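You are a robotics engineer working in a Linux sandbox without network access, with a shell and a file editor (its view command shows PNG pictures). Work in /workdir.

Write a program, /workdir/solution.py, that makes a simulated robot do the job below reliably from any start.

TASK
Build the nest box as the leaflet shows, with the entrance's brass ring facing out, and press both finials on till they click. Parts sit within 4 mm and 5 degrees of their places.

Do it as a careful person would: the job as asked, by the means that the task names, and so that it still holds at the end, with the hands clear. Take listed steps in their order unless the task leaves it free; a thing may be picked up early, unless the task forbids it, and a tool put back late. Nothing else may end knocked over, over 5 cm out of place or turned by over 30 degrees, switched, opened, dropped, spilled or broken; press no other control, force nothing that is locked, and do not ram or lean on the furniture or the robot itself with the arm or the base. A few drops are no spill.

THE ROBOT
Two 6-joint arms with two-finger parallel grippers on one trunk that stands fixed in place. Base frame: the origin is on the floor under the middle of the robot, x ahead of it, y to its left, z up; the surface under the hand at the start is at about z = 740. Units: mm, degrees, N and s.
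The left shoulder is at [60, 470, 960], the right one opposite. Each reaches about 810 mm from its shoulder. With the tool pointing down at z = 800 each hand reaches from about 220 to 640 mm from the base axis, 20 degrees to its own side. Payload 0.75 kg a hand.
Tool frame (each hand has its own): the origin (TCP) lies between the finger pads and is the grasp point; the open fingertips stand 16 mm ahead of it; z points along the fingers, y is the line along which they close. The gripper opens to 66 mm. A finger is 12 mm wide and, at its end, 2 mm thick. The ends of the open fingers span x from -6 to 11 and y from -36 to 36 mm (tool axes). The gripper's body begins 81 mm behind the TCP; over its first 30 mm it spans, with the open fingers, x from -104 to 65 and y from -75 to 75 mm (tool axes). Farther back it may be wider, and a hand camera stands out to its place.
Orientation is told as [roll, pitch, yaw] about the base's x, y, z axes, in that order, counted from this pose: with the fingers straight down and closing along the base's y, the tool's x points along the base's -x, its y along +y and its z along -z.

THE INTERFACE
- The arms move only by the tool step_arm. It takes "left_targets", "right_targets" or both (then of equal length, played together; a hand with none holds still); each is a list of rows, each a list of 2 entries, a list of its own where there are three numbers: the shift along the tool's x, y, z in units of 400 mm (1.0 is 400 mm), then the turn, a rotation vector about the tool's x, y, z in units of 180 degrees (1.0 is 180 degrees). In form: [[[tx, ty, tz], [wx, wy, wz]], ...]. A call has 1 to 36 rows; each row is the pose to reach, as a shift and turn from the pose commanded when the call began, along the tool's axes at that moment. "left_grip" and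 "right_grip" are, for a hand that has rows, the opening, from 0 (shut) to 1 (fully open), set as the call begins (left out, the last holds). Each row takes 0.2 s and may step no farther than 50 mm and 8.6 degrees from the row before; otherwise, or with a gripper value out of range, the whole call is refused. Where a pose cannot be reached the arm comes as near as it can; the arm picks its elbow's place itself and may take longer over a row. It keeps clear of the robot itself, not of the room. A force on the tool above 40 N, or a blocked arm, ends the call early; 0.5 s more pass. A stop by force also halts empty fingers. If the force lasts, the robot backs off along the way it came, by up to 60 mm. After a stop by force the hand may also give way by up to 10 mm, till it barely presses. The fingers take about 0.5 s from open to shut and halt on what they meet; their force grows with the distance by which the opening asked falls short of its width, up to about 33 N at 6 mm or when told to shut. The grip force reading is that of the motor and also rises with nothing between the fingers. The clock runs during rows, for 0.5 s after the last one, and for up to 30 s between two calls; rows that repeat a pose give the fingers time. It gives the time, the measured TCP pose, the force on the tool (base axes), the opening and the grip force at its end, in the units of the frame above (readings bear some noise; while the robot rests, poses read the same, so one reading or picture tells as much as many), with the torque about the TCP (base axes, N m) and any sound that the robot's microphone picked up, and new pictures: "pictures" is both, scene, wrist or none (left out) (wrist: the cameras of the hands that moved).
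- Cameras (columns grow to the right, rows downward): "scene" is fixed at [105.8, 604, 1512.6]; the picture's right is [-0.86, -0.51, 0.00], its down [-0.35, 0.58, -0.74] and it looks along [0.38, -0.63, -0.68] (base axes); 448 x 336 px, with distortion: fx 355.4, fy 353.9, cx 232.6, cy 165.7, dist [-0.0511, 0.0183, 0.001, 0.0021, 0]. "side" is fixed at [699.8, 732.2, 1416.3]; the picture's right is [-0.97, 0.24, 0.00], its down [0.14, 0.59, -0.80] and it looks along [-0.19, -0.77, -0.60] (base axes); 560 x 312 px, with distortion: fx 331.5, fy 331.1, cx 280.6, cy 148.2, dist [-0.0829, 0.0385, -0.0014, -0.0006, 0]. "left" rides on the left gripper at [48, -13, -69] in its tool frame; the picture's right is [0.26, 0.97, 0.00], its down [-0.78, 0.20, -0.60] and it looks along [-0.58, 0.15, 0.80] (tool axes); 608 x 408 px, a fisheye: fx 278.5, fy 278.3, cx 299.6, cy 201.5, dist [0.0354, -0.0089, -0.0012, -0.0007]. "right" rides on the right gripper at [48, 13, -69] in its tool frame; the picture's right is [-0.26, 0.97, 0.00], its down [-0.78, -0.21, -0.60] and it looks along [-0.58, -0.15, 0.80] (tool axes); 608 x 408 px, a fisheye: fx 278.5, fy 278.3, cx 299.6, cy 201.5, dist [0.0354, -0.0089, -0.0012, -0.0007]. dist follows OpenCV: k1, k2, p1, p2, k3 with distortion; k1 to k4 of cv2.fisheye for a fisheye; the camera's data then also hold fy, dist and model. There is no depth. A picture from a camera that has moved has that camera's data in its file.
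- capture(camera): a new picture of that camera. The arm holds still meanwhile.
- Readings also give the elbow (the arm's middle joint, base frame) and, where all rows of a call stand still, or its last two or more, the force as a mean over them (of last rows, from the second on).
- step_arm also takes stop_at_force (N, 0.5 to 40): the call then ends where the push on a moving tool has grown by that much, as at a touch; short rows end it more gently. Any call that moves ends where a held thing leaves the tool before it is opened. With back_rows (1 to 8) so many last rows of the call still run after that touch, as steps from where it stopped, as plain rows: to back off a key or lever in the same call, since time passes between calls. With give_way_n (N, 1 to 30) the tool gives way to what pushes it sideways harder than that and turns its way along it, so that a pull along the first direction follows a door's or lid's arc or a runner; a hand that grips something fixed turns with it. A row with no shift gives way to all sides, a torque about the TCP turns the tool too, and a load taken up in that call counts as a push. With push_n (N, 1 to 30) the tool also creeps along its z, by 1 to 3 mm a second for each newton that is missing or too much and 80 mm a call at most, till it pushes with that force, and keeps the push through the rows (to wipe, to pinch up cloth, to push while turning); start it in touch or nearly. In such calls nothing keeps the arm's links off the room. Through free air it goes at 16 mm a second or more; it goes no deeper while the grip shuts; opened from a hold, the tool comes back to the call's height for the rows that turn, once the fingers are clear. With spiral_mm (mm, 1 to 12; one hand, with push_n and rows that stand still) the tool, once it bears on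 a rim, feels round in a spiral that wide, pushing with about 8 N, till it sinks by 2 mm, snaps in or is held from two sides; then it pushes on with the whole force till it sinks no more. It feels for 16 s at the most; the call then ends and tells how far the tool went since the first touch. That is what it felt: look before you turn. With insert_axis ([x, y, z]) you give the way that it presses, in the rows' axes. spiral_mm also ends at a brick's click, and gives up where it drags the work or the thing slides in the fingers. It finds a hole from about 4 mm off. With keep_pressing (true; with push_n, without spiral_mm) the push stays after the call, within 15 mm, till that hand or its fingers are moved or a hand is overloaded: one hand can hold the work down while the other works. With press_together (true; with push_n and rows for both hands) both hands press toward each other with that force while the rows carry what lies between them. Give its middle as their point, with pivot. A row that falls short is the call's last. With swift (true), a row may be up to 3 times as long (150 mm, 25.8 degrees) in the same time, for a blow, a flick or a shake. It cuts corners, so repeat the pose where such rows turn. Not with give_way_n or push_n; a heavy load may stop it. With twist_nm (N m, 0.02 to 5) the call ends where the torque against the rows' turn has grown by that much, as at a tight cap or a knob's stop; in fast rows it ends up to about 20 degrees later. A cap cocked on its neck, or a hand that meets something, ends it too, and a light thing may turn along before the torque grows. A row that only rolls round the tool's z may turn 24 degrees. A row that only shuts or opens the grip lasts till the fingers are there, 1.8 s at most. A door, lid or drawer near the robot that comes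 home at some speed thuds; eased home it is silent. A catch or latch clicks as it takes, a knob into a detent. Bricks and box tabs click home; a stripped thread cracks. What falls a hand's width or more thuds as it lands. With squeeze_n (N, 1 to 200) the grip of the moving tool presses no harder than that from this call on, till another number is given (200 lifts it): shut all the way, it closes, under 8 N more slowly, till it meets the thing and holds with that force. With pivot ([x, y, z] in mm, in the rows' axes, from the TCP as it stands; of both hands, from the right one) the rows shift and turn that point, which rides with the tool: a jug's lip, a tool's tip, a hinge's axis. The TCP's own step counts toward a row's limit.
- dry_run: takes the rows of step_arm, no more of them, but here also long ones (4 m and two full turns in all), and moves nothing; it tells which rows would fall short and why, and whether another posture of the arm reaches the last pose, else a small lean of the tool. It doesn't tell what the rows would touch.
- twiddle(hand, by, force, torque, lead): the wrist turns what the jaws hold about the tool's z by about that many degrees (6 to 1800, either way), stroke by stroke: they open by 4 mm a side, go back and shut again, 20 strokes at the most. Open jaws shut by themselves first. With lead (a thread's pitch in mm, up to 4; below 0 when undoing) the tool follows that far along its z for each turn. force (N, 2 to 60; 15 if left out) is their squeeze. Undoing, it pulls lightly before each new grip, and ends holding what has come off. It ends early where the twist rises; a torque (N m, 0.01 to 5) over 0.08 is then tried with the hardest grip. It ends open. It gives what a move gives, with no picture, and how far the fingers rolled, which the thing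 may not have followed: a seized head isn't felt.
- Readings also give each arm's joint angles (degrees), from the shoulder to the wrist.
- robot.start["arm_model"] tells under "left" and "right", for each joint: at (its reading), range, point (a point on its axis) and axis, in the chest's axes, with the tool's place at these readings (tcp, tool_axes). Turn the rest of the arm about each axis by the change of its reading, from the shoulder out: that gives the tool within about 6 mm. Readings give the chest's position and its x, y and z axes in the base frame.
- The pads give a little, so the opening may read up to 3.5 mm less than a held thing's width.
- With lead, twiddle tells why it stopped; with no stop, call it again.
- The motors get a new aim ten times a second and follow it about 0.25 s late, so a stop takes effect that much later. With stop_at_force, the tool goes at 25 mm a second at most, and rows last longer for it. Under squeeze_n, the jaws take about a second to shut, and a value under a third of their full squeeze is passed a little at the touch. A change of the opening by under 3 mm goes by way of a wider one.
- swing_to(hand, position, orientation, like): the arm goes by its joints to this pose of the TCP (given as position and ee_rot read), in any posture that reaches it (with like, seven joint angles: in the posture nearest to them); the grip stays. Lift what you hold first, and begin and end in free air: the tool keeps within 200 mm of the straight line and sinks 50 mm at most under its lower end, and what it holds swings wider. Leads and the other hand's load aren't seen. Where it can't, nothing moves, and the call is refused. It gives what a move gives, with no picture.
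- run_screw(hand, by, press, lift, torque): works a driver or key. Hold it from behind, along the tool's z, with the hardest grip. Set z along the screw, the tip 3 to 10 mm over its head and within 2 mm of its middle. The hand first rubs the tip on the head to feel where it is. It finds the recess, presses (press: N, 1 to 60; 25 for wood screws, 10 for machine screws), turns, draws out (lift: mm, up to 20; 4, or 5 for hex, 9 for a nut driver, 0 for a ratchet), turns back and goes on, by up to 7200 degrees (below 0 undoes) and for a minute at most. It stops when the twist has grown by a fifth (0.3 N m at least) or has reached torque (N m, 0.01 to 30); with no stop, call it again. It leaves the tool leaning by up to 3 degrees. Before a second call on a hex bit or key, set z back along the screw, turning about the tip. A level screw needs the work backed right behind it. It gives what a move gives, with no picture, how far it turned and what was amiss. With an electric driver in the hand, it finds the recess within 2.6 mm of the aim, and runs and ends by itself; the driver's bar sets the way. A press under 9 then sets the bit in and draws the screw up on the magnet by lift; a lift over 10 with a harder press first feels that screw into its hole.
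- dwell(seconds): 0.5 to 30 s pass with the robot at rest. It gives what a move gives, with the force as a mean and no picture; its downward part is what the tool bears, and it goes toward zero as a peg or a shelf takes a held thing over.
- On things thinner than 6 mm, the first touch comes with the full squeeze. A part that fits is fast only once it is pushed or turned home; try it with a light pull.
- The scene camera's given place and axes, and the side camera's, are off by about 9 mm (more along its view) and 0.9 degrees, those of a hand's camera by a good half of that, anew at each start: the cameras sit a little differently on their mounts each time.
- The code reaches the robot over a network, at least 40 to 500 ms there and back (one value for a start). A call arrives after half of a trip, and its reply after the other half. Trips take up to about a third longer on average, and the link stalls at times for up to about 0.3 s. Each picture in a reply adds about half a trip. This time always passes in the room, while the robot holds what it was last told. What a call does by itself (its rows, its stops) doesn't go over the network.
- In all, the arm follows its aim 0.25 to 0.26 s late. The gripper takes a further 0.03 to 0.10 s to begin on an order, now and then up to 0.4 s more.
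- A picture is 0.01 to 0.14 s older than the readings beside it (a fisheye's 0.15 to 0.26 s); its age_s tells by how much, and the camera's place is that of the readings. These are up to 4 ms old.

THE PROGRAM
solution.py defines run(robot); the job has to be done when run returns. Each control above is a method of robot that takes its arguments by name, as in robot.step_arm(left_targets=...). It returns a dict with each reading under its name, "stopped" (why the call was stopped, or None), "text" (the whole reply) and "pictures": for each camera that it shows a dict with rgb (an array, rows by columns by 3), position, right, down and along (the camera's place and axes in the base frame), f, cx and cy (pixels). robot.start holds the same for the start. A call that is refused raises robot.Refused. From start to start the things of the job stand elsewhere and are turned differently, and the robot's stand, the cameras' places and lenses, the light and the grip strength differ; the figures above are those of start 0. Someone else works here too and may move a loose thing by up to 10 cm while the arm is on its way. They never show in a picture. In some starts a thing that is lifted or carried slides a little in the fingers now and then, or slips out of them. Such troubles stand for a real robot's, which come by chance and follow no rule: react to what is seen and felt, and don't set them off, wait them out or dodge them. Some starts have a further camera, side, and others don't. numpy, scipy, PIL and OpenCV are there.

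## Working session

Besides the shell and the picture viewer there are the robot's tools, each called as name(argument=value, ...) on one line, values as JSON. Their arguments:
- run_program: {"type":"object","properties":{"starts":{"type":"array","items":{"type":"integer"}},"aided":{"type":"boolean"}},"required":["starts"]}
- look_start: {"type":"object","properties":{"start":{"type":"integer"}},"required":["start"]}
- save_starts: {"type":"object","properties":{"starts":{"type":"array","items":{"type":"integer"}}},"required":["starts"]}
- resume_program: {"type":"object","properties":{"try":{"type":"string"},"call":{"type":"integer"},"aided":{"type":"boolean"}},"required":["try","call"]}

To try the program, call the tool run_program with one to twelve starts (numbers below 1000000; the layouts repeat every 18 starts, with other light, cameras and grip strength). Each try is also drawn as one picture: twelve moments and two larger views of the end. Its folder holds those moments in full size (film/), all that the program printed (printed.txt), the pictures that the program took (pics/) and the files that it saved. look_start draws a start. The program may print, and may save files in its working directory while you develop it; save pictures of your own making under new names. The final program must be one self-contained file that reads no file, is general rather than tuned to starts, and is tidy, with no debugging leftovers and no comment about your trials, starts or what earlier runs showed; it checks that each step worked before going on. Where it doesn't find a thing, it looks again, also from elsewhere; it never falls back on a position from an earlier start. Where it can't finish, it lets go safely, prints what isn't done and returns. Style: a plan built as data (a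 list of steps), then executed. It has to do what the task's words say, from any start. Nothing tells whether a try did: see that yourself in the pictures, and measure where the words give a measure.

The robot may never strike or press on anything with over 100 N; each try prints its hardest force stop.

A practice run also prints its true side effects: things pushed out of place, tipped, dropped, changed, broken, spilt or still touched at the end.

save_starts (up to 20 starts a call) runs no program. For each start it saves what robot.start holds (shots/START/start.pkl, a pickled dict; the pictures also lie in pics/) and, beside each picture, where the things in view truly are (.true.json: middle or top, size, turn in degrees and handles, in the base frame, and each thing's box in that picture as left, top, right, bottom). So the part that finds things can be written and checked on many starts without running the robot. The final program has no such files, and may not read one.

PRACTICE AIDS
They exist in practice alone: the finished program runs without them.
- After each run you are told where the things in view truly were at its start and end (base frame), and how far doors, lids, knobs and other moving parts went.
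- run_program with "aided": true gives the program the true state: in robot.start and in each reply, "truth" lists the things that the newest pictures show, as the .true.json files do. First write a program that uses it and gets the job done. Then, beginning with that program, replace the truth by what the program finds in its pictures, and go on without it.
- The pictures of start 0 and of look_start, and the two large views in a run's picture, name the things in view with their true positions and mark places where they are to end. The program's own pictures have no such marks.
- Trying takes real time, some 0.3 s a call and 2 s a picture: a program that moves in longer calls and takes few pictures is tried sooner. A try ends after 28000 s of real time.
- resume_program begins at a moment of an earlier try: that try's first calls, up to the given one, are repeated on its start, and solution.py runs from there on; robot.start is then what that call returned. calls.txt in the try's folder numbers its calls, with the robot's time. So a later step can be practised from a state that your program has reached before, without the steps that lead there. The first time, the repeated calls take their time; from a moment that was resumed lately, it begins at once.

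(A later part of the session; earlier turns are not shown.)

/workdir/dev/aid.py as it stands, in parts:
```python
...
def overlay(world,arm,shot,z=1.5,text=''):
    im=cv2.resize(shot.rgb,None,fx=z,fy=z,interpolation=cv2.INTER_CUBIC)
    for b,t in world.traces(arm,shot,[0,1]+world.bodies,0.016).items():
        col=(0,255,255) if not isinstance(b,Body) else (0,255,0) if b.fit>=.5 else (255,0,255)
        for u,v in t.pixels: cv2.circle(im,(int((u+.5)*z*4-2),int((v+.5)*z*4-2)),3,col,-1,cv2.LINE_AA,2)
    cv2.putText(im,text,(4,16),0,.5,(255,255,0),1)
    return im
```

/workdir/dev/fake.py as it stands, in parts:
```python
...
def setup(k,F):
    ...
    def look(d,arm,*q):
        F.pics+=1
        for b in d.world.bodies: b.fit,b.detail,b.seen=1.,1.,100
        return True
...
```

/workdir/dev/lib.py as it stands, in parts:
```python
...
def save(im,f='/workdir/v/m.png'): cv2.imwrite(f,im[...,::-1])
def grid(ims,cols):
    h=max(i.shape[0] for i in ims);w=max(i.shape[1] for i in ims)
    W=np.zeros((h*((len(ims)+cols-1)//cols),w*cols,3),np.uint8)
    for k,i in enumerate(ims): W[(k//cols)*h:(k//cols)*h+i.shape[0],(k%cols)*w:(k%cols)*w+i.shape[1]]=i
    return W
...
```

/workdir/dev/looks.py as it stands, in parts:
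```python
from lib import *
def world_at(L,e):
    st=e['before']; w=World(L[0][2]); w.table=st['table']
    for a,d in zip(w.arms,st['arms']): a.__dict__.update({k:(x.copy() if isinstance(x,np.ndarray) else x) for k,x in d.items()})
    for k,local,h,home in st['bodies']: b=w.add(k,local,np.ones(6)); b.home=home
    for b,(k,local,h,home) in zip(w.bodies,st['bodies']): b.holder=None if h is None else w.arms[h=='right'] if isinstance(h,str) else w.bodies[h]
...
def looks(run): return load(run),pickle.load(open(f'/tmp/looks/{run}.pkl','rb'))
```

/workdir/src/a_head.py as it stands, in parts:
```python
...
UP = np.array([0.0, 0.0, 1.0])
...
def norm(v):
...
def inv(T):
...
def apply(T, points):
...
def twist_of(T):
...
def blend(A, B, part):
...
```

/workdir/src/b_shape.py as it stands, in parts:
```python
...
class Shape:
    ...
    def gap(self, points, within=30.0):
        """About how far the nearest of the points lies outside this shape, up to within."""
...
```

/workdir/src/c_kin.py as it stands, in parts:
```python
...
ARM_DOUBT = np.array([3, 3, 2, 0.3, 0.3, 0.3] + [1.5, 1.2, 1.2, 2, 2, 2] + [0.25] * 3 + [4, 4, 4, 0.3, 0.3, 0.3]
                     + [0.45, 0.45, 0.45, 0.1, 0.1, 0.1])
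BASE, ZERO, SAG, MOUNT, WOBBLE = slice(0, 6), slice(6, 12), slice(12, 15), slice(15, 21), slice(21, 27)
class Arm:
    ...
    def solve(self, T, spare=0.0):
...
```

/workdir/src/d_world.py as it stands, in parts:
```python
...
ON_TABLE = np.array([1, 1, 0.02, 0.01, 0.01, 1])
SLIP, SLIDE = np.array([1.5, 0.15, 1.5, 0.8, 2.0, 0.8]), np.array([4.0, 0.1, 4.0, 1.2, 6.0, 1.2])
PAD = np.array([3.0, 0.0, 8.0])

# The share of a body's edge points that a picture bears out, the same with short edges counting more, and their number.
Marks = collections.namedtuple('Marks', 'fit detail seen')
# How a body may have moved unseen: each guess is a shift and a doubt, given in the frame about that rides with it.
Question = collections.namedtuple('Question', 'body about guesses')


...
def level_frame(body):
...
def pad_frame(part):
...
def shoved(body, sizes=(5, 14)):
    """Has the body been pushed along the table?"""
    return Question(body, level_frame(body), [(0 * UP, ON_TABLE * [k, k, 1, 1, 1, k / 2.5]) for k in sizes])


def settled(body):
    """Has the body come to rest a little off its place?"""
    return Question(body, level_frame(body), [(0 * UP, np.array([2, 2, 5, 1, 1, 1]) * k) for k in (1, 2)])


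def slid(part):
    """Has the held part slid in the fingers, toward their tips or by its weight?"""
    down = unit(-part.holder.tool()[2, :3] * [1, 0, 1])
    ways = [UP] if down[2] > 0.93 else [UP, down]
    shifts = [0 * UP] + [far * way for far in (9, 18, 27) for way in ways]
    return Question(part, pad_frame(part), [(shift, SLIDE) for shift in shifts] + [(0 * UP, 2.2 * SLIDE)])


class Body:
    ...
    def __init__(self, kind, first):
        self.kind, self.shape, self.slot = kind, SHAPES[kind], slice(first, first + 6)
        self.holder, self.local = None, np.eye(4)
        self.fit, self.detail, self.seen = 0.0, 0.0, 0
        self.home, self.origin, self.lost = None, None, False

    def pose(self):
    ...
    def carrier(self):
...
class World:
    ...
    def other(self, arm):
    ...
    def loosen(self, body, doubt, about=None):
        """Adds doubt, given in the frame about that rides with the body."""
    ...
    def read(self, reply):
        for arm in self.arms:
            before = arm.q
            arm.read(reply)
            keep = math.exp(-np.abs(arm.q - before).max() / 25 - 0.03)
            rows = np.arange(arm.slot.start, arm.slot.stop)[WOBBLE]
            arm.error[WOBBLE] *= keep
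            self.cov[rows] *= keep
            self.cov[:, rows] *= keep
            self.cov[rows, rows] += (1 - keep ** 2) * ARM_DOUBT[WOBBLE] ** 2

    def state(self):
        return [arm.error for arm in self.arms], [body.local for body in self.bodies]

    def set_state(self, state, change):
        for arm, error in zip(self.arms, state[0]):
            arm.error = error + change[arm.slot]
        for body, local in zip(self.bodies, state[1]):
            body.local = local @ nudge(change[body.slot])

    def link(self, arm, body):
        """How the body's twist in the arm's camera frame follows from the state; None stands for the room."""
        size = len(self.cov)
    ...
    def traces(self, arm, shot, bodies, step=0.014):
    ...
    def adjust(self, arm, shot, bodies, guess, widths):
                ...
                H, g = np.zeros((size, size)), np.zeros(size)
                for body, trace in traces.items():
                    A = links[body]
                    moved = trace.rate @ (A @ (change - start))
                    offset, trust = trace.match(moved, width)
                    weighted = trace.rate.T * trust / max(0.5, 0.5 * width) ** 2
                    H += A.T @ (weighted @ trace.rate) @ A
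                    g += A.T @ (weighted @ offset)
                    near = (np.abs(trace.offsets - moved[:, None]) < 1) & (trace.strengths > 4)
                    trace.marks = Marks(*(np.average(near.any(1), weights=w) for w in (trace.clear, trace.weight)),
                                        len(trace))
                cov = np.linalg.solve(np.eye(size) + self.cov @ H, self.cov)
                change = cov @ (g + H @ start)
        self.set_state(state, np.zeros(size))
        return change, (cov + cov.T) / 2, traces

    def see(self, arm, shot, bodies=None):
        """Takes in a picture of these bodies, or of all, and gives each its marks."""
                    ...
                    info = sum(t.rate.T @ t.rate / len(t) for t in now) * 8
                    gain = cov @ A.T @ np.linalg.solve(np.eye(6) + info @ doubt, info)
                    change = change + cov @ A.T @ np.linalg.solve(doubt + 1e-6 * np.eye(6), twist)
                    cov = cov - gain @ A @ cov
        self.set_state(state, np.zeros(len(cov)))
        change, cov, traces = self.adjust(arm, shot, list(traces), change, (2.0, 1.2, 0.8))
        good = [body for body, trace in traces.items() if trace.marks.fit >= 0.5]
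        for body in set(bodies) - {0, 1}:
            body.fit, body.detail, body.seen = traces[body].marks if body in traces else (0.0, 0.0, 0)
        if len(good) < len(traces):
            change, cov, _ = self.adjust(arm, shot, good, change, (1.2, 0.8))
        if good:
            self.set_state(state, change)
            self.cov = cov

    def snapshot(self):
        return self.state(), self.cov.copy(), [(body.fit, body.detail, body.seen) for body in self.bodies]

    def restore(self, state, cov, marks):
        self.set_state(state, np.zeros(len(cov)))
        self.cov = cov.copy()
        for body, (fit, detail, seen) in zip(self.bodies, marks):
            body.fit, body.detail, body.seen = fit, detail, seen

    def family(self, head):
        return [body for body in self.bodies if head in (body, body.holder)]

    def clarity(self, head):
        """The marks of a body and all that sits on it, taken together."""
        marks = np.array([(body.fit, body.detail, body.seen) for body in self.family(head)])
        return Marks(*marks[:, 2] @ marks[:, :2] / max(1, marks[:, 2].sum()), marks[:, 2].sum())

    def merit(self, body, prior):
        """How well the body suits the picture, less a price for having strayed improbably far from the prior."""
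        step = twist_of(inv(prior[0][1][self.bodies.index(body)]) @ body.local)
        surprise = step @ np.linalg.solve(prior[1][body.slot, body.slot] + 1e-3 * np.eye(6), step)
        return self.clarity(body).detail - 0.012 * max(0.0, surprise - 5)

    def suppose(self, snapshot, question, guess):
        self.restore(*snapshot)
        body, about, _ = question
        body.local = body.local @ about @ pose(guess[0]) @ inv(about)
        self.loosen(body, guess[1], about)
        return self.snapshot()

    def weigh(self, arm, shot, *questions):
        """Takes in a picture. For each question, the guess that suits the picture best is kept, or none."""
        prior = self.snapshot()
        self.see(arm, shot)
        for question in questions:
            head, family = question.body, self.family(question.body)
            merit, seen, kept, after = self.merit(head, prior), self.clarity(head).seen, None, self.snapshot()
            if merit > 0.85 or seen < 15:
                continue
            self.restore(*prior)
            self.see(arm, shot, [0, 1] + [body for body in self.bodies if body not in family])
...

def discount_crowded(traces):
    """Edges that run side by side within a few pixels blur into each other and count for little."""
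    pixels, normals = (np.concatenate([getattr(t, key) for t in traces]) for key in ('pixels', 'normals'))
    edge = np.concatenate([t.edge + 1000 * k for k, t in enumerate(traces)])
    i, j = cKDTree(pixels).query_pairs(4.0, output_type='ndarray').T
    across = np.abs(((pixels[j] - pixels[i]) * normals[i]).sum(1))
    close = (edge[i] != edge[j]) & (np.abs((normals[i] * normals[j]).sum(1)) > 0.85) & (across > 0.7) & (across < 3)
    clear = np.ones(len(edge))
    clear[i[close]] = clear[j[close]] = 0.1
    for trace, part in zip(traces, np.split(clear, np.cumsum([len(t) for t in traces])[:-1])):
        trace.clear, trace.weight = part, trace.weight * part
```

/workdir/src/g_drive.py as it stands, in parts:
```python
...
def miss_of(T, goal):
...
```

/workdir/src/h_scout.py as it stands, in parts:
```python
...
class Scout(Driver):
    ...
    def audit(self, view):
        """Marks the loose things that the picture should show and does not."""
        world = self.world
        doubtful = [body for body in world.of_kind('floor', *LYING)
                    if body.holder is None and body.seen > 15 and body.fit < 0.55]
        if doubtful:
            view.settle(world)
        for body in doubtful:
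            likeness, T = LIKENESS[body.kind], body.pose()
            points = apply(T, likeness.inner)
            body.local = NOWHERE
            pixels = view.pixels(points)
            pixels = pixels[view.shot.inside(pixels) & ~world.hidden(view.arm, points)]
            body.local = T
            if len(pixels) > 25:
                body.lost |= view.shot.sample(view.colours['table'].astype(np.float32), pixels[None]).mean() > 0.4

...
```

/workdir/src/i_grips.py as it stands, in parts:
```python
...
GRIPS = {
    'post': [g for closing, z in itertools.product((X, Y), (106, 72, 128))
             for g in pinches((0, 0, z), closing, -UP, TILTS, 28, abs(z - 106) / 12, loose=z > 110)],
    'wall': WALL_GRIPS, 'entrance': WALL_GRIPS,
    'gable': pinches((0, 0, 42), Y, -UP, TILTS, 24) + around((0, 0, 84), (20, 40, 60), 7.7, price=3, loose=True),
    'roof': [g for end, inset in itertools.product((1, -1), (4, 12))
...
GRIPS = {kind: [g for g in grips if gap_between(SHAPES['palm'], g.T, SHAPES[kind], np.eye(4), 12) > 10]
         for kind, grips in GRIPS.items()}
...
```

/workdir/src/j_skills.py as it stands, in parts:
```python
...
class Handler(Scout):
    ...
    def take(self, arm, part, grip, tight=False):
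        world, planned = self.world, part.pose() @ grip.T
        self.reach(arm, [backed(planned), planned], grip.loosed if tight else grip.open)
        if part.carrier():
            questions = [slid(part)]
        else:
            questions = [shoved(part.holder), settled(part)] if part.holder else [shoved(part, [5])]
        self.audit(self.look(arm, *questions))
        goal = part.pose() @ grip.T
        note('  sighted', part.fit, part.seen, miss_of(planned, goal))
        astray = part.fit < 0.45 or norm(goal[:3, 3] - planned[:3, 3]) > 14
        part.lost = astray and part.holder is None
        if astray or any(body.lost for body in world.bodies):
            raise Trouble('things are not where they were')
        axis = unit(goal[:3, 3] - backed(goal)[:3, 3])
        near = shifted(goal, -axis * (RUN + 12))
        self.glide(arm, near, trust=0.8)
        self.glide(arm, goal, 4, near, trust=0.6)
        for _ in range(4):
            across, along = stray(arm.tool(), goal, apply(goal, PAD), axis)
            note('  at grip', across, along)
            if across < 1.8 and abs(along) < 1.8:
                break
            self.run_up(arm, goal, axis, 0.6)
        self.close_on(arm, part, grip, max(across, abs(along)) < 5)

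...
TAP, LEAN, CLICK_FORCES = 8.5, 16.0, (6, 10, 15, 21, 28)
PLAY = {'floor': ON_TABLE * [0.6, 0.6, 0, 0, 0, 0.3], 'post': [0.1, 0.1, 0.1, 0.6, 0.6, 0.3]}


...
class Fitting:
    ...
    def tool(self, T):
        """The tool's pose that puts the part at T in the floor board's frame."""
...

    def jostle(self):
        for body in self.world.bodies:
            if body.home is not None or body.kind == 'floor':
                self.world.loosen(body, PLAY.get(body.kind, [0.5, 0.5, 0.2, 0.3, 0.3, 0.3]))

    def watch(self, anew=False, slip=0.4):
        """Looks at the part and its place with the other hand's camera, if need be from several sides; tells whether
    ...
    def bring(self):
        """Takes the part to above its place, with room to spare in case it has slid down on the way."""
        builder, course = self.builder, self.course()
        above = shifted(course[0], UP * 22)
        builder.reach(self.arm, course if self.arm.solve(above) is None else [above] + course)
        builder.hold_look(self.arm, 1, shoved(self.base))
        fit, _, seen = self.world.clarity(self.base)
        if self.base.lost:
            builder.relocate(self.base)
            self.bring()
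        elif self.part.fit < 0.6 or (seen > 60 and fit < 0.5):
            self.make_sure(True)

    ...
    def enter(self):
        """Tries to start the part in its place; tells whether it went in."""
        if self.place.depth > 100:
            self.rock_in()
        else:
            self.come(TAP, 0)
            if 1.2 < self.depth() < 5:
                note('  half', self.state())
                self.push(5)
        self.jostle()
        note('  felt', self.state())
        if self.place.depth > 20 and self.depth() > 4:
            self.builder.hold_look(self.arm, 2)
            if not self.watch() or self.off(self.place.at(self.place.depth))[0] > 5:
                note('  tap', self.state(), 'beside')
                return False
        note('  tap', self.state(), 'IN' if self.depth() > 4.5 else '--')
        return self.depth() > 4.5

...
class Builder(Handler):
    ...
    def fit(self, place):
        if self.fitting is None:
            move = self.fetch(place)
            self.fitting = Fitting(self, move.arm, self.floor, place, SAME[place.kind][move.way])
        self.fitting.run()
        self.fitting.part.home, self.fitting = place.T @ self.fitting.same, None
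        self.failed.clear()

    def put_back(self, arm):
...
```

View /workdir/v/m.png

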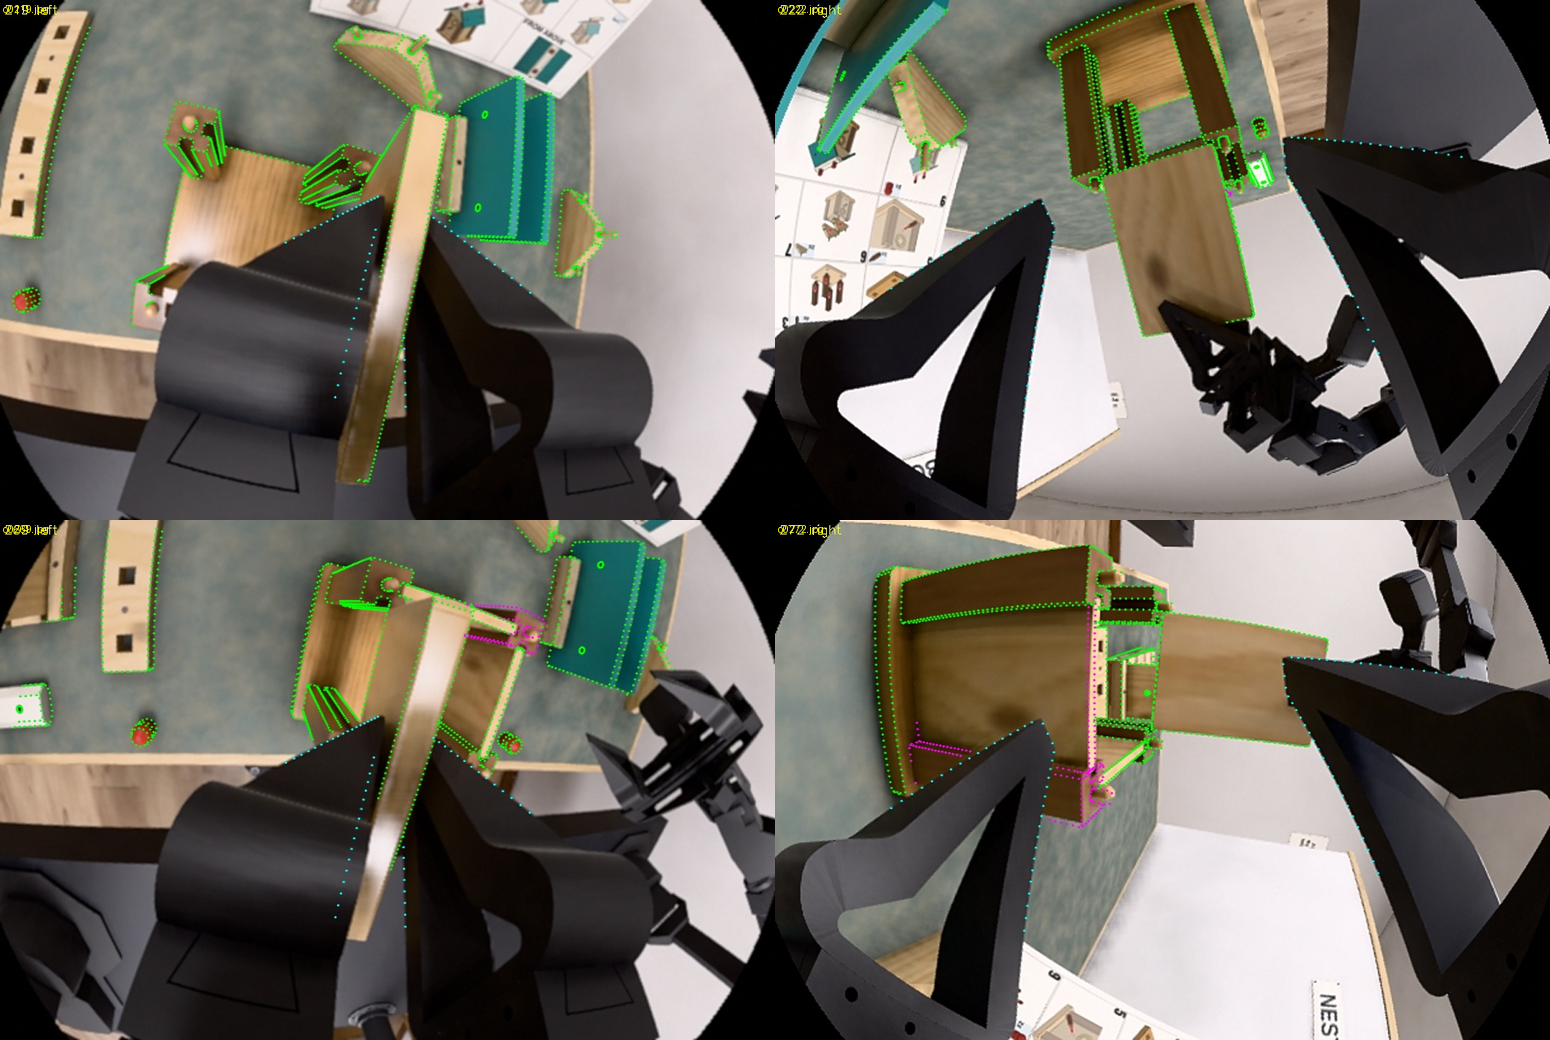

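```bash
cd /workdir; python - <<'E'
def sub(f,a,b,n=1):
    s=open('src/'+f).read(); assert s.count(a)==n,(f,a,s.count(a)); open('src/'+f,'w').write(s.replace(a,b))
f='d_world.py'
sub(f,'''            rows = np.arange(arm.slot.start, arm.slot.stop)[WOBBLE]
            arm.error[WOBBLE] *= keep
            self.cov[rows] *= keep
            self.cov[:, rows] *= keep
            self.cov[rows, rows] += (1 - keep ** 2) * ARM_DOUBT[WOBBLE] ** 2
''','''            arm.error[WOBBLE] *= keep
            self.fade(np.r_[arm.slot][WOBBLE], keep, ARM_DOUBT[WOBBLE])

    def fade(self, rows, keep, doubt):
        self.cov[rows] *= keep
        self.cov[:, rows] *= keep
        self.cov[rows, rows] += (1 - keep ** 2) * np.square(doubt)

    def jostle(self, head, keep=0.5):
        """After a touch the body may have moved a little, and each part fitted to it lies anywhere in its play."""
        self.loosen(head, ON_TABLE * [0.6, 0.6, 0, 0, 0, 0.3])
        for body in self.family(head):
            if body.home is not None:
                body.local = blend(body.home, body.local, keep)
                self.fade(np.r_[body.slot], keep, POST_PLAY if body.kind == 'post' else PLAY)
''')
sub(f,'''PAD = np.array([3.0, 0.0, 8.0])
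''','''PLAY, POST_PLAY = [0.7, 0.7, 0.6, 0.4, 0.4, 0.5], [0.2, 0.2, 0.3, 0.7, 0.7, 0.6]
PAD = np.array([3.0, 0.0, 8.0])
''')
f='j_skills.py'
sub(f,'''    def jostle(self):
        for body in self.world.bodies:
            if body.home is not None or body.kind == 'floor':
                self.world.loosen(body, PLAY.get(body.kind, [0.5, 0.5, 0.2, 0.3, 0.3, 0.3]))

''','')
sub(f,"self.jostle()","self.world.jostle(self.base)",2)
sub(f,"PLAY = {'floor': ON_TABLE * [0.6, 0.6, 0, 0, 0, 0.3], 'post': [0.1, 0.1, 0.1, 0.6, 0.6, 0.3]}\n","")
sub(f,'''        self.fitting.part.home, self.fitting = place.T @ self.fitting.same, None
''','''        self.fitting.part.home, self.fitting = place.T @ self.fitting.same, None
        self.world.jostle(self.floor, 0.2)
''')
E
cd dev; cat > t21.py <<'E'
from looks import *
np.set_printoptions(precision=1)
for run in sys.argv[1:]:
    L,E=looks(run)
    for e in E:
        if e['why'][0]!='take': continue
        w,arm,shot=world_at(L,e); other=w.other(arm)
        part=other.held or min([b for b in w.bodies if b.kind in GRIPS and b.home is None],key=lambda b:b.shape.gap(apply(inv(b.pose()),apply(arm.tool(),[[0,0,50]])),200))
        Q=[slid(part)] if part.carrier() else [shoved(part.holder),settled(part)] if part.holder else [shoved(part,[5])]
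        T=part.pose(); s=w.snapshot(); w.see(arm,shot); a=w.clarity(Q[0].body); T1=part.pose(); w.restore(*s); w.weigh(arm,shot,*Q); b=w.clarity(Q[0].body)
        if a.fit<.7 or norm((part.pose()-T1)[:3,3])>.5: print(run,e['n'],part.kind,'%.2f/%.2f -> %.2f/%.2f'%(*a[:2],*b[:2]),'part %.2f'%part.fit,miss_of(T,T1),miss_of(T,part.pose()),flush=True)
E
(timeout 560 python t21.py 018_start40 018_start41 018_start56 > /tmp/looks/r2.txt 2>&1 &); timeout 560 python t21.py 018_start39 018_start43 018_start49; sleep 5; cat /tmp/looks/r2.txt
```

```text
018_start39 211 wall 0.57/0.55 -> 0.60/0.64 part 0.94 [-0.  -0.1 -0.  -0.  -0.  -0. ] [-1.4 -0.4 -0.3  0.   0.5 -0.6]
018_start39 238 wall 0.78/0.78 -> 0.83/0.82 part 0.91 [-0.2 -0.1 -0.  -0.1  0.   0.2] [ 0.6 -0.7 -0.1 -0.4 -0.3  0.5]
018_start39 262 wall 0.67/0.61 -> 0.78/0.78 part 0.90 [ 0.  -0.1  0.  -0.  -0.   0. ] [ 3.6 -1.7  1.6 -0.5  2.1  0.7]
018_start39 398 roof 0.97/0.84 -> 1.00/0.99 part 1.00 [-0.  0. -0.  0.  0. -0.] [-2.3 -4.3 -0.1 -2.2  0.4 -0.1]
018_start39 422 roof 0.97/0.83 -> 1.00/0.98 part 1.00 [-0. -0. -0. -0.  0. -0.] [-1.3 -4.2 -0.5 -2.2 -0.1 -0. ]
018_start39 431 roof 0.70/0.69 -> 0.70/0.69 part 0.70 [-1.1 -0.2  0.  -0.  -0.1 -0.4] [-1.1 -0.2  0.  -0.  -0.1 -0.4]
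018_start43 345 roof 0.83/0.77 -> 0.99/0.98 part 0.99 [ 0.  0. -0.  0.  0.  0.] [-6.5  0.5  3.9  0.   2.3 -0.3]
018_start43 368 roof 0.93/0.83 -> 0.94/0.93 part 0.92 [-0. -0. -0. -0.  0. -0.] [ 0.8 -1.3 -2.2 -0.6 -1.2  0.1]
018_start43 377 roof 0.22/0.45 -> 0.98/0.98 part 0.98 [-0.   0.2 -0.2  0.  -0.  -0. ] [ 2.3 -5.3  2.2  1.3  0.  -0. ]
018_start49 69 floor 0.05/0.07 -> 0.05/0.07 part 0.05 [-0. -0. -0.  0.  0.  0.] [-0. -0. -0.  0.  0.  0.]
018_start49 216 wall 0.91/0.90 -> 0.94/0.93 part 0.94 [ 0.1 -0.2 -0.1 -0.1 -0.  -0.2] [ 0.1 -0.8  0.  -0.5 -0.1 -0.4]
018_start49 249 wall 0.86/0.88 -> 0.91/0.93 part 0.93 [-0.  -0.1 -0.  -0.   0.  -0. ] [ 0.7 -0.2 -2.5 -0.3  0.3 -0.2]
018_start40 236 perch 0.70/0.74 -> 0.86/0.86 part 0.86 [ 0.  -0.   0.   0.  -0.   0.1] [ 0.6 -1.1  0.   0.  -0.  -0.7]
018_start40 275 gable 0.78/0.83 -> 0.98/0.96 part 0.98 [ 0.2  0.1  0.   0.  -0.  -0.2] [ 0.4  1.   0.   0.  -0.  -0.7]
018_start40 332 roof 0.93/0.84 -> 0.92/0.92 part 0.97 [-0.  -0.1 -0.   0.   0.  -0. ] [-0.2 -7.5 -0.9 -3.7  1.1 -0.2]
018_start40 354 roof 0.97/0.86 -> 0.96/0.97 part 0.96 [-0.  0.  0. -0. -0.  0.] [-2.2 -5.6 -0.2 -3.1  0.7 -0. ]
018_start41 38 gable 0.61/0.60 -> 0.91/0.89 part 0.91 [ 0.1 -0.1 -0.   0.   0.  -0. ] [ 1.6 -0.9  0.   0.  -0.  -0.6]
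018_start41 88 finial 0.59/0.60 -> 0.59/0.60 part 0.59 [ 0.   0.   0.  -0.  -0.  -0.1] [ 0.   0.   0.  -0.  -0.  -0.1]
018_start41 196 post 0.88/0.81 -> 0.91/0.90 part 0.90 [ 0. -0. -0. -0.  0.  0.] [ 0.5 -0.2 -1.4 -0.2  0.3 -0.1]
018_start41 430 roof 0.94/0.76 -> 0.98/0.97 part 0.98 [-0. -0. -0.  0.  0. -0.] [-0.  -8.4 -1.1 -4.1 -1.5  0.2]
018_start41 454 roof 0.94/0.83 -> 0.98/0.97 part 0.98 [-0. -0. -0.  0.  0. -0.] [-2.2 -6.4 -0.1 -3.3  0.9 -0.2]
018_start56 186 wall 0.89/0.86 -> 0.92/0.90 part 0.88 [-0.1 -0.   0.  -0.   0.1 -0. ] [ 1.6  0.5 -0.8  0.1 -0.3 -0.4]
018_start56 320 roof 0.96/0.86 -> 0.93/0.94 part 0.90 [ 0.  0. -0.  0. -0.  0.] [-0.5 -6.3 -1.1 -3.1  0.8  0.1]
018_start56 342 roof 0.93/0.83 -> 0.95/0.93 part 0.93 [-0.  0.  0.  0.  0. -0.] [-2.7  0.8  0.1  0.4  1.1 -0.3]
018_start56 351 roof 0.00/0.01 -> 0.99/0.99 part 0.99 [ 0.   0.1 -0.1 -0.  -0.  -0. ] [ 3.  -9.3  8.   4.6 -0.1 -0.1]
018_start56 373 ridge 0.61/0.73 -> 0.61/0.73 part 0.61 [ 0.  0.  0. -0.  0.  0.] [ 0.  0.  0. -0.  0.  0.]
018_start56 382 ridge 0.69/0.77 -> 0.69/0.77 part 0.69 [ 0.2 -0.  -0.  -0.  -0.2 -0.1] [ 0.2 -0.  -0.  -0.  -0.2 -0.1]
```

```bash
cd /workdir/dev; cat > t22.py <<'E'
from looks import *
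np.set_printoptions(precision=1); ims=[]
for run,n in (('018_start41',430),('018_start43',345)):
    L,E=looks(run); e=[e for e in E if e['n']==n][0]
    print([t for t in L[n][2]['truth'] if 'roof' in t['name']])
    w,arm,shot=world_at(L,e)
    part=min([b for b in w.bodies if b.kind in GRIPS and b.home is None],key=lambda b:b.shape.gap(apply(inv(b.pose()),apply(arm.tool(),[[0,0,50]])),200))
    s=w.snapshot(); w.see(arm,shot); ims.append(overlay(w,arm,shot,1.4,'see')); print(twist_of(part.local),twist_of(part.holder.local)); w.restore(*s); w.weigh(arm,shot,shoved(part.holder),settled(part)); ims.append(overlay(w,arm,shot,1.4,'weigh')); print(twist_of(part.local),twist_of(part.holder.local))
save(grid(ims,2))
E
python t22.py
```

```text
[{'name': 'teal roof board', 'centre': [490.0, -235.0, 803.0], 'size': [110.0, 176.0, 10.0], 'yaw': -3.0, 'tilt': 90, 'foot_top_z': [748.0, 858.0]}, {'name': 'teal roof board', 'centre': [490.0, -285.0, 803.0], 'size': [110.0, 176.0, 10.0], 'yaw': -3.0, 'tilt': 90, 'foot_top_z': [748.0, 858.0]}]
[  0.4 -25.    7.6  -0.2  -0.    0.2] [ 487.9 -258.9  740.    -0.     0.    -0.3]
[  0.4 -33.4   6.5  -4.4  -1.6   0.5] [ 487.9 -258.9  740.    -0.     0.    -0.3]
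[{'name': 'teal roof board', 'centre': [490.0, -285.0, 803.0], 'size': [110.0, 176.0, 10.0], 'yaw': -3.0, 'tilt': 90, 'foot_top_z': [748.0, 858.0]}, {'name': 'teal roof board', 'centre': [490.0, -335.0, 803.0], 'size': [110.0, 176.0, 10.0], 'yaw': -3.0, 'tilt': 90, 'foot_top_z': [748.0, 858.0]}]
[ -0.  -24.8   7.9  -0.1   0.2  -0. ] [ 491.2 -308.9  740.     0.     0.    -0.1]
[ -6.6 -24.3  11.7  -0.1   2.5  -0.3] [ 491.2 -308.9  740.     0.     0.    -0. ]
```

View /workdir/v/m.png

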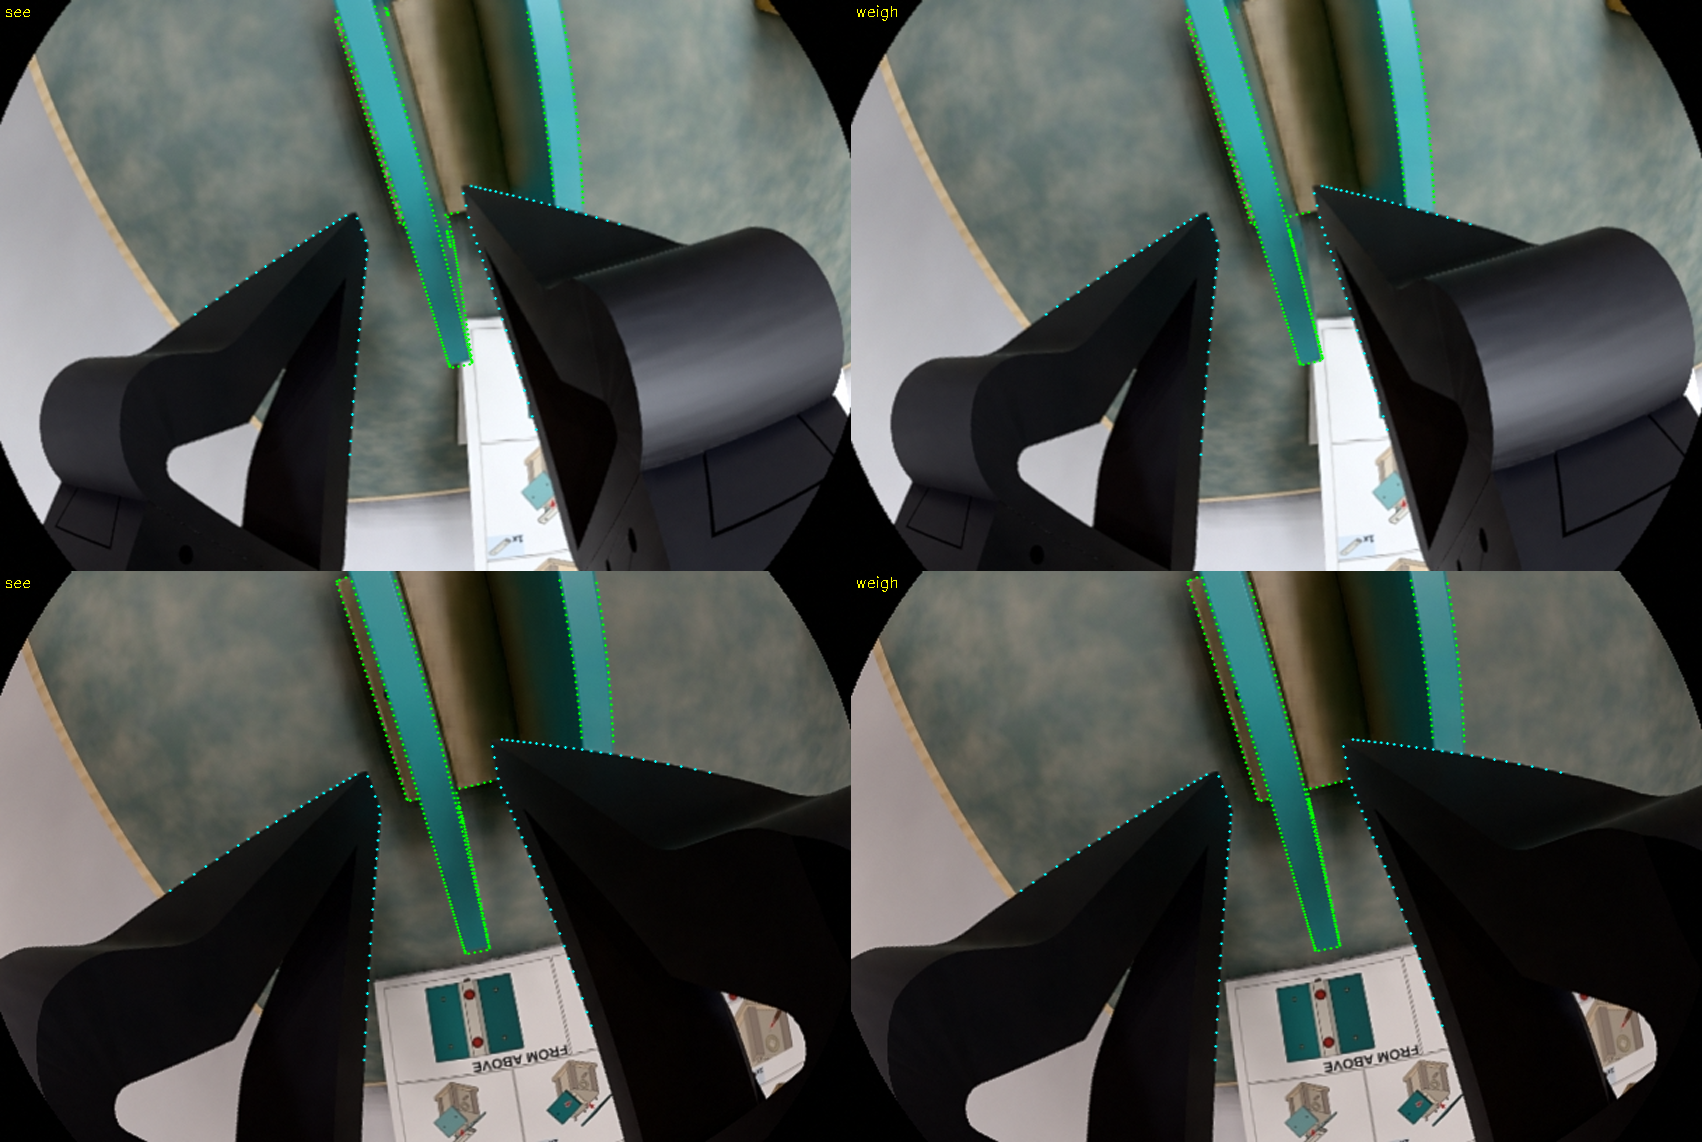

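```bash
cd /workdir; python - <<'E'
def sub(f,a,b,n=1):
    s=open('src/'+f).read(); assert s.count(a)==n,(f,a,s.count(a)); open('src/'+f,'w').write(s.replace(a,b))
f='d_world.py'
s=open('src/'+f).read()
i=s.index("    def snapshot(self"); j=s.index("def discount_crowded")
s=s[:i]+'''    def snapshot(self):
        return self.state(), self.cov.copy(), [body.marks for body in self.bodies]

    def restore(self, state, cov, marks):
        self.set_state(state, np.zeros(len(cov)))
        self.cov = cov.copy()
        for body, its in zip(self.bodies, marks):
            body.marks = its

    def family(self, head):
        return [body for body in self.bodies if head in (body, body.holder)]

    def clarity(self, head):
        """The marks of a body and all that sits on it, taken together."""
        marks = np.array([body.marks for body in self.family(head)])
        return Marks(marks[:, 0] @ marks[:, 1] / max(1, marks[:, 1].sum()), *marks[:, 1:].sum(0))

    def merit(self, body, prior):
        """How much more of the body's edges was found than chance gives, less a price for straying from the prior."""
        step, marks = twist_of(inv(prior[0][1][self.bodies.index(body)]) @ body.local), self.clarity(body)
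        surprise = step @ np.linalg.solve(prior[1][body.slot, body.slot] + 1e-3 * np.eye(6), step)
        return marks.found - 0.3 * marks.sought - 0.5 * max(0.0, surprise - 5)

    def suppose(self, snapshot, question, guess):
        self.restore(*snapshot)
        body, about = question.body, question.about
        body.local = body.local @ about @ pose(guess[0]) @ inv(about)
        self.loosen(body, guess[1], about)
        return self.snapshot()

    def weigh(self, arm, shot, *questions):
        """Takes in a picture. For each question, the guess that suits the picture best is kept, or none."""
        prior = self.snapshot()
        self.see(arm, shot)
        for question in questions:
            head, family = question.body, self.family(question.body)
            merit, marks, kept, after = self.merit(head, prior), self.clarity(head), None, self.snapshot()
            if merit > (question.enough - 0.3) * marks.sought or marks.seen < 15:
                continue
            self.restore(*prior)
            self.see(arm, shot, [0, 1] + [body for body in self.bodies if body not in family])
            rest = self.snapshot()
            for guess in question.guesses:
                supposed = self.suppose(rest, question, guess)
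                self.see(arm, shot, family)
                worth = self.merit(head, supposed) - 2 - 0.06 * marks.sought
                if worth > merit and self.clarity(head).fit > 0.55:
                    merit, kept, after = worth, guess, self.snapshot()
            if kept:
                prior = self.suppose(prior, question, kept)
            self.restore(*after)


'''+s[j:]
open('src/'+f,'w').write(s)
sub(f,"            body.fit, body.detail, body.seen = traces[body].marks if body in traces else (0.0, 0.0, 0)","            body.marks = traces[body].marks if body in traces else UNSEEN")
sub(f,'''                    trace.marks = Marks(*(np.average(near.any(1), weights=w) for w in (trace.clear, trace.weight)),
                                        len(trace))
''','''                    trace.marks = Marks(np.average(near, weights=trace.clear), len(trace),
                                        near @ trace.weight, trace.weight.sum())
''')
sub(f,"near = (np.abs(trace.offsets - moved[:, None]) < 1) & (trace.strengths > 4)","near = ((np.abs(trace.offsets - moved[:, None]) < 1) & (trace.strengths > 4)).any(1)")
sub(f,'''        self.fit, self.detail, self.seen = 0.0, 0.0, 0
        self.home, self.origin, self.lost = None, None, False
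''','''        self.marks, self.home, self.origin, self.lost = UNSEEN, None, None, False

    @property
    def fit(self):
        return self.marks.fit
''')
sub(f,'''# The share of a body's edge points that a picture bears out, the same with short edges counting more, and their number.
Marks = collections.namedtuple('Marks', 'fit detail seen')
# How a body may have moved unseen: each guess is a shift and a doubt, given in the frame about that rides with it.
Question = collections.namedtuple('Question', 'body about guesses')
''','''# Of a body's edge points that should be seen, the share fit is; found and sought count them with short edges favoured.
Marks = collections.namedtuple('Marks', 'fit seen found sought')
UNSEEN = Marks(0.0, 0, 0.0, 0.0)
# How a body may have moved if less than enough of it is found: each guess is a shift and a doubt in the frame about.
Question = collections.namedtuple('Question', 'body enough about guesses')
''')
sub(f,"Question(body, level_frame(body), [(0 * UP, ON_TABLE","Question(body, 0.68, level_frame(body), [(0 * UP, ON_TABLE")
sub(f,"Question(body, level_frame(body), [(0 * UP, np.array","Question(body, 0.55, level_frame(body), [(0 * UP, np.array")
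sub(f,"Question(part, pad_frame(part),","Question(part, 0.85, pad_frame(part),")
sub('j_skills.py',"fit, _, seen = self.world.clarity(self.base)","fit, seen, _, _ = self.world.clarity(self.base)")
sub('j_skills.py',"part.seen","part.marks.seen",2)
sub('h_scout.py',"body.seen > 15","body.marks.seen > 15")
E
sed -i 's/b.fit,b.detail,b.seen=1.,1.,100/b.marks=g["Marks"](1.,100,50.,50.)/' dev/fake.py; sed -i 's/b\.seen/b.marks.seen/g' dev/dbg.py; grep -n "\.seen" src/*.py dev/dbg.py dev/aid.py | grep -v marks
cd dev; (timeout 560 python t21.py 018_start39 018_start40 018_start41 018_start43 018_start56 > /tmp/looks/r2.txt 2>&1; P=0.45 timeout 400 python t20.py 018_start40 018_start41 > /tmp/looks/r3.txt 2>&1) & P=0.45 timeout 560 python t20.py 018_start39 018_start43 | grep -v "^("; wait; cut -c1-150 /tmp/looks/r2.txt; grep -v "^(" /tmp/looks/r3.txt
```

```text
018_start39 200 watch post far 9 err 8.6 fit 0.98 old 1.00 [-1.9  0.  -8.3  0.   0.1 -0. ]
018_start39 206 watch post far 16 err 16.0 fit 1.00 old 1.00 [ -3.5  -0.  -15.6  -0.    0.    0.1]
018_start39 232 watch wall far 0 err 10.5 fit 0.96 old 0.75 [ 8.2 -0.2  5.2 -1.1 -1.6  0.8]
018_start39 232 watch wall far 16 err 10.6 fit 0.96 old 0.75 [ 8.3 -0.4  5.1 -1.  -1.6  0.5]
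018_start39 269 hold_look wall far 0 err 6.5 fit 0.65 old 0.69 [-0.9  0.4  2.7  0.1  2.2 -0.1]
018_start39 269 hold_look wall far 19 err 10.3 fit 0.67 old 0.69 [ 0.5  0.1  1.1  0.1  4.  -0.4]
018_start39 275 hold_look wall far 19 err 14.6 fit 0.81 old 0.81 [-0.1  0.2  1.4  0.2  6.  -1. ]
018_start39 284 watch wall far 20 err 10.5 fit 0.84 old 0.97 [ 4.8  0.  -4.8  0.1  1.8  0.2]
018_start39 429 hold_look roof far 19 err 9.3 fit 0.99 old 0.99 [-3.4 -0.4  0.8  4.5  0.7  0.1]
018_start39 468 hold_look ridge far 20 err 30.4 fit 0.43 old 0.51 [ -7.3  -0.2 -18.   -0.4  -7.2  -0.1]
018_start43 199 watch wall far 0 err 8.2 fit 0.93 old 0.79 [ 6.5  0.   4.9  0.2 -0.2  0.1]
018_start43 199 watch wall far 22 err 8.4 fit 0.93 old 0.79 [ 6.8  0.2  4.6  0.  -0.3  0.1]
018_start43 238 watch wall far 0 err 2.6 fit 0.96 old 0.92 [ 0.6  0.1 -0.   0.8 -0.3  2.2]
018_start43 298 watch perch far 19 err 18.4 fit 0.58 old 0.93 [ -4.    0.1 -15.1   0.   -4.6   0.1]
018_start39 211 wall 0.57/618.00 -> 0.69/624.00 part 0.88 [-0.  -0.1 -0.  -0.  -0.  -0. ] [-8.3 -0.1 -0.   0.   0.  -0.8]
018_start39 262 wall 0.67/441.00 -> 0.78/430.00 part 0.90 [ 0.  -0.1  0.  -0.  -0.   0. ] [ 3.6 -1.7  1.6 -0.5  2.1  0.7]
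018_start39 431 roof 0.70/241.00 -> 0.70/241.00 part 0.70 [-1.1 -0.2  0.  -0.  -0.1 -0.4] [-1.1 -0.2  0.  -0.  -0.1 -0.4]
018_start41 38 gable 0.61/290.00 -> 0.91/283.00 part 0.91 [ 0.1 -0.1 -0.   0.   0.  -0. ] [ 1.6 -0.9  0.   0.  -0.  -0.6]
018_start41 88 finial 0.59/150.00 -> 0.59/150.00 part 0.59 [ 0.   0.   0.  -0.  -0.  -0.1] [ 0.   0.   0.  -0.  -0.  -0.1]
018_start43 377 roof 0.22/220.00 -> 0.98/201.00 part 0.98 [-0.   0.2 -0.2  0.  -0.  -0. ] [ 2.3 -5.3  2.2  1.3  0.  -0. ]
018_start56 351 roof 0.00/276.00 -> 0.99/241.00 part 0.99 [ 0.   0.1 -0.1 -0.  -0.  -0. ] [ 3.  -9.3  8.   4.6 -0.1 -0.1]
018_start56 373 ridge 0.61/356.00 -> 0.61/356.00 part 0.61 [ 0.  0.  0. -0.  0.  0.] [ 0.  0.  0. -0.  0.  0.]
018_start56 382 ridge 0.69/361.00 -> 0.69/361.00 part 0.69 [ 0.2 -0.  -0.  -0.  -0.2 -0.1] [ 0.2 -0.  -0.  -0.  -0.2 -0.1]
018_start40 108 watch post far 18 err 12.2 fit 0.83 old 0.84 [ -5.   -0.  -10.6  -0.7   0.5   0.6]
018_start40 154 watch wall far 16 err 13.4 fit 0.87 old 0.91 [-5.9 -0.2  4.5  0.4 -2.5  0.8]
018_start40 375 hold_look roof far 18 err 4.5 fit 0.98 old 0.99 [-3.5 -0.1  0.3 -0.  -0.5  0.1]
018_start40 418 hold_look ridge far 18 err 35.1 fit 0.40 old 0.62 [14.9  0.  -9.1  0.4  8.2  0.3]
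018_start40 444 watch finial far 0 err 2.0 fit 0.82 old 0.65 [ 0.1  0.2 -0.8  1.1  3.2 -1.1]
018_start41 111 hold_look perch far 11 err 7.1 fit 0.78 old 0.99 [ 1.8 -0.8 -6.   0.1 -1.6 -0.1]
018_start41 191 watch post far 14 err 15.0 fit 0.89 old 0.98 [ -3.2  -0.1 -14.5  -0.6   0.    0.1]
018_start41 211 watch post far 21 err 21.0 fit 0.89 old 0.98 [ -4.1  -0.  -20.5  -0.2  -0.    0.1]
018_start41 254 watch wall far 12 err 4.6 fit 0.97 old 0.85 [-4.1 -0.2  1.  -0.   0.7 -0.1]
018_start41 276 hold_look wall far 14 err 14.7 fit 0.59 old 0.93 [ -4.   -1.7 -10.3  -0.9  -2.4  -1.3]
018_start41 290 watch wall far 18 err 8.4 fit 0.85 old 0.93 [-7.9 -0.3  1.6  0.1 -0.1  0.4]
018_start41 336 watch perch far 18 err 19.5 fit 0.26 old 0.95 [ -6.6  -0.  -18.3   0.1   0.1   0.3]
018_start41 342 watch perch far 0 err 2.0 fit 0.77 old 0.63 [-0.1 -0.1  1.4 -0.5 -1.4 -1.7]
```

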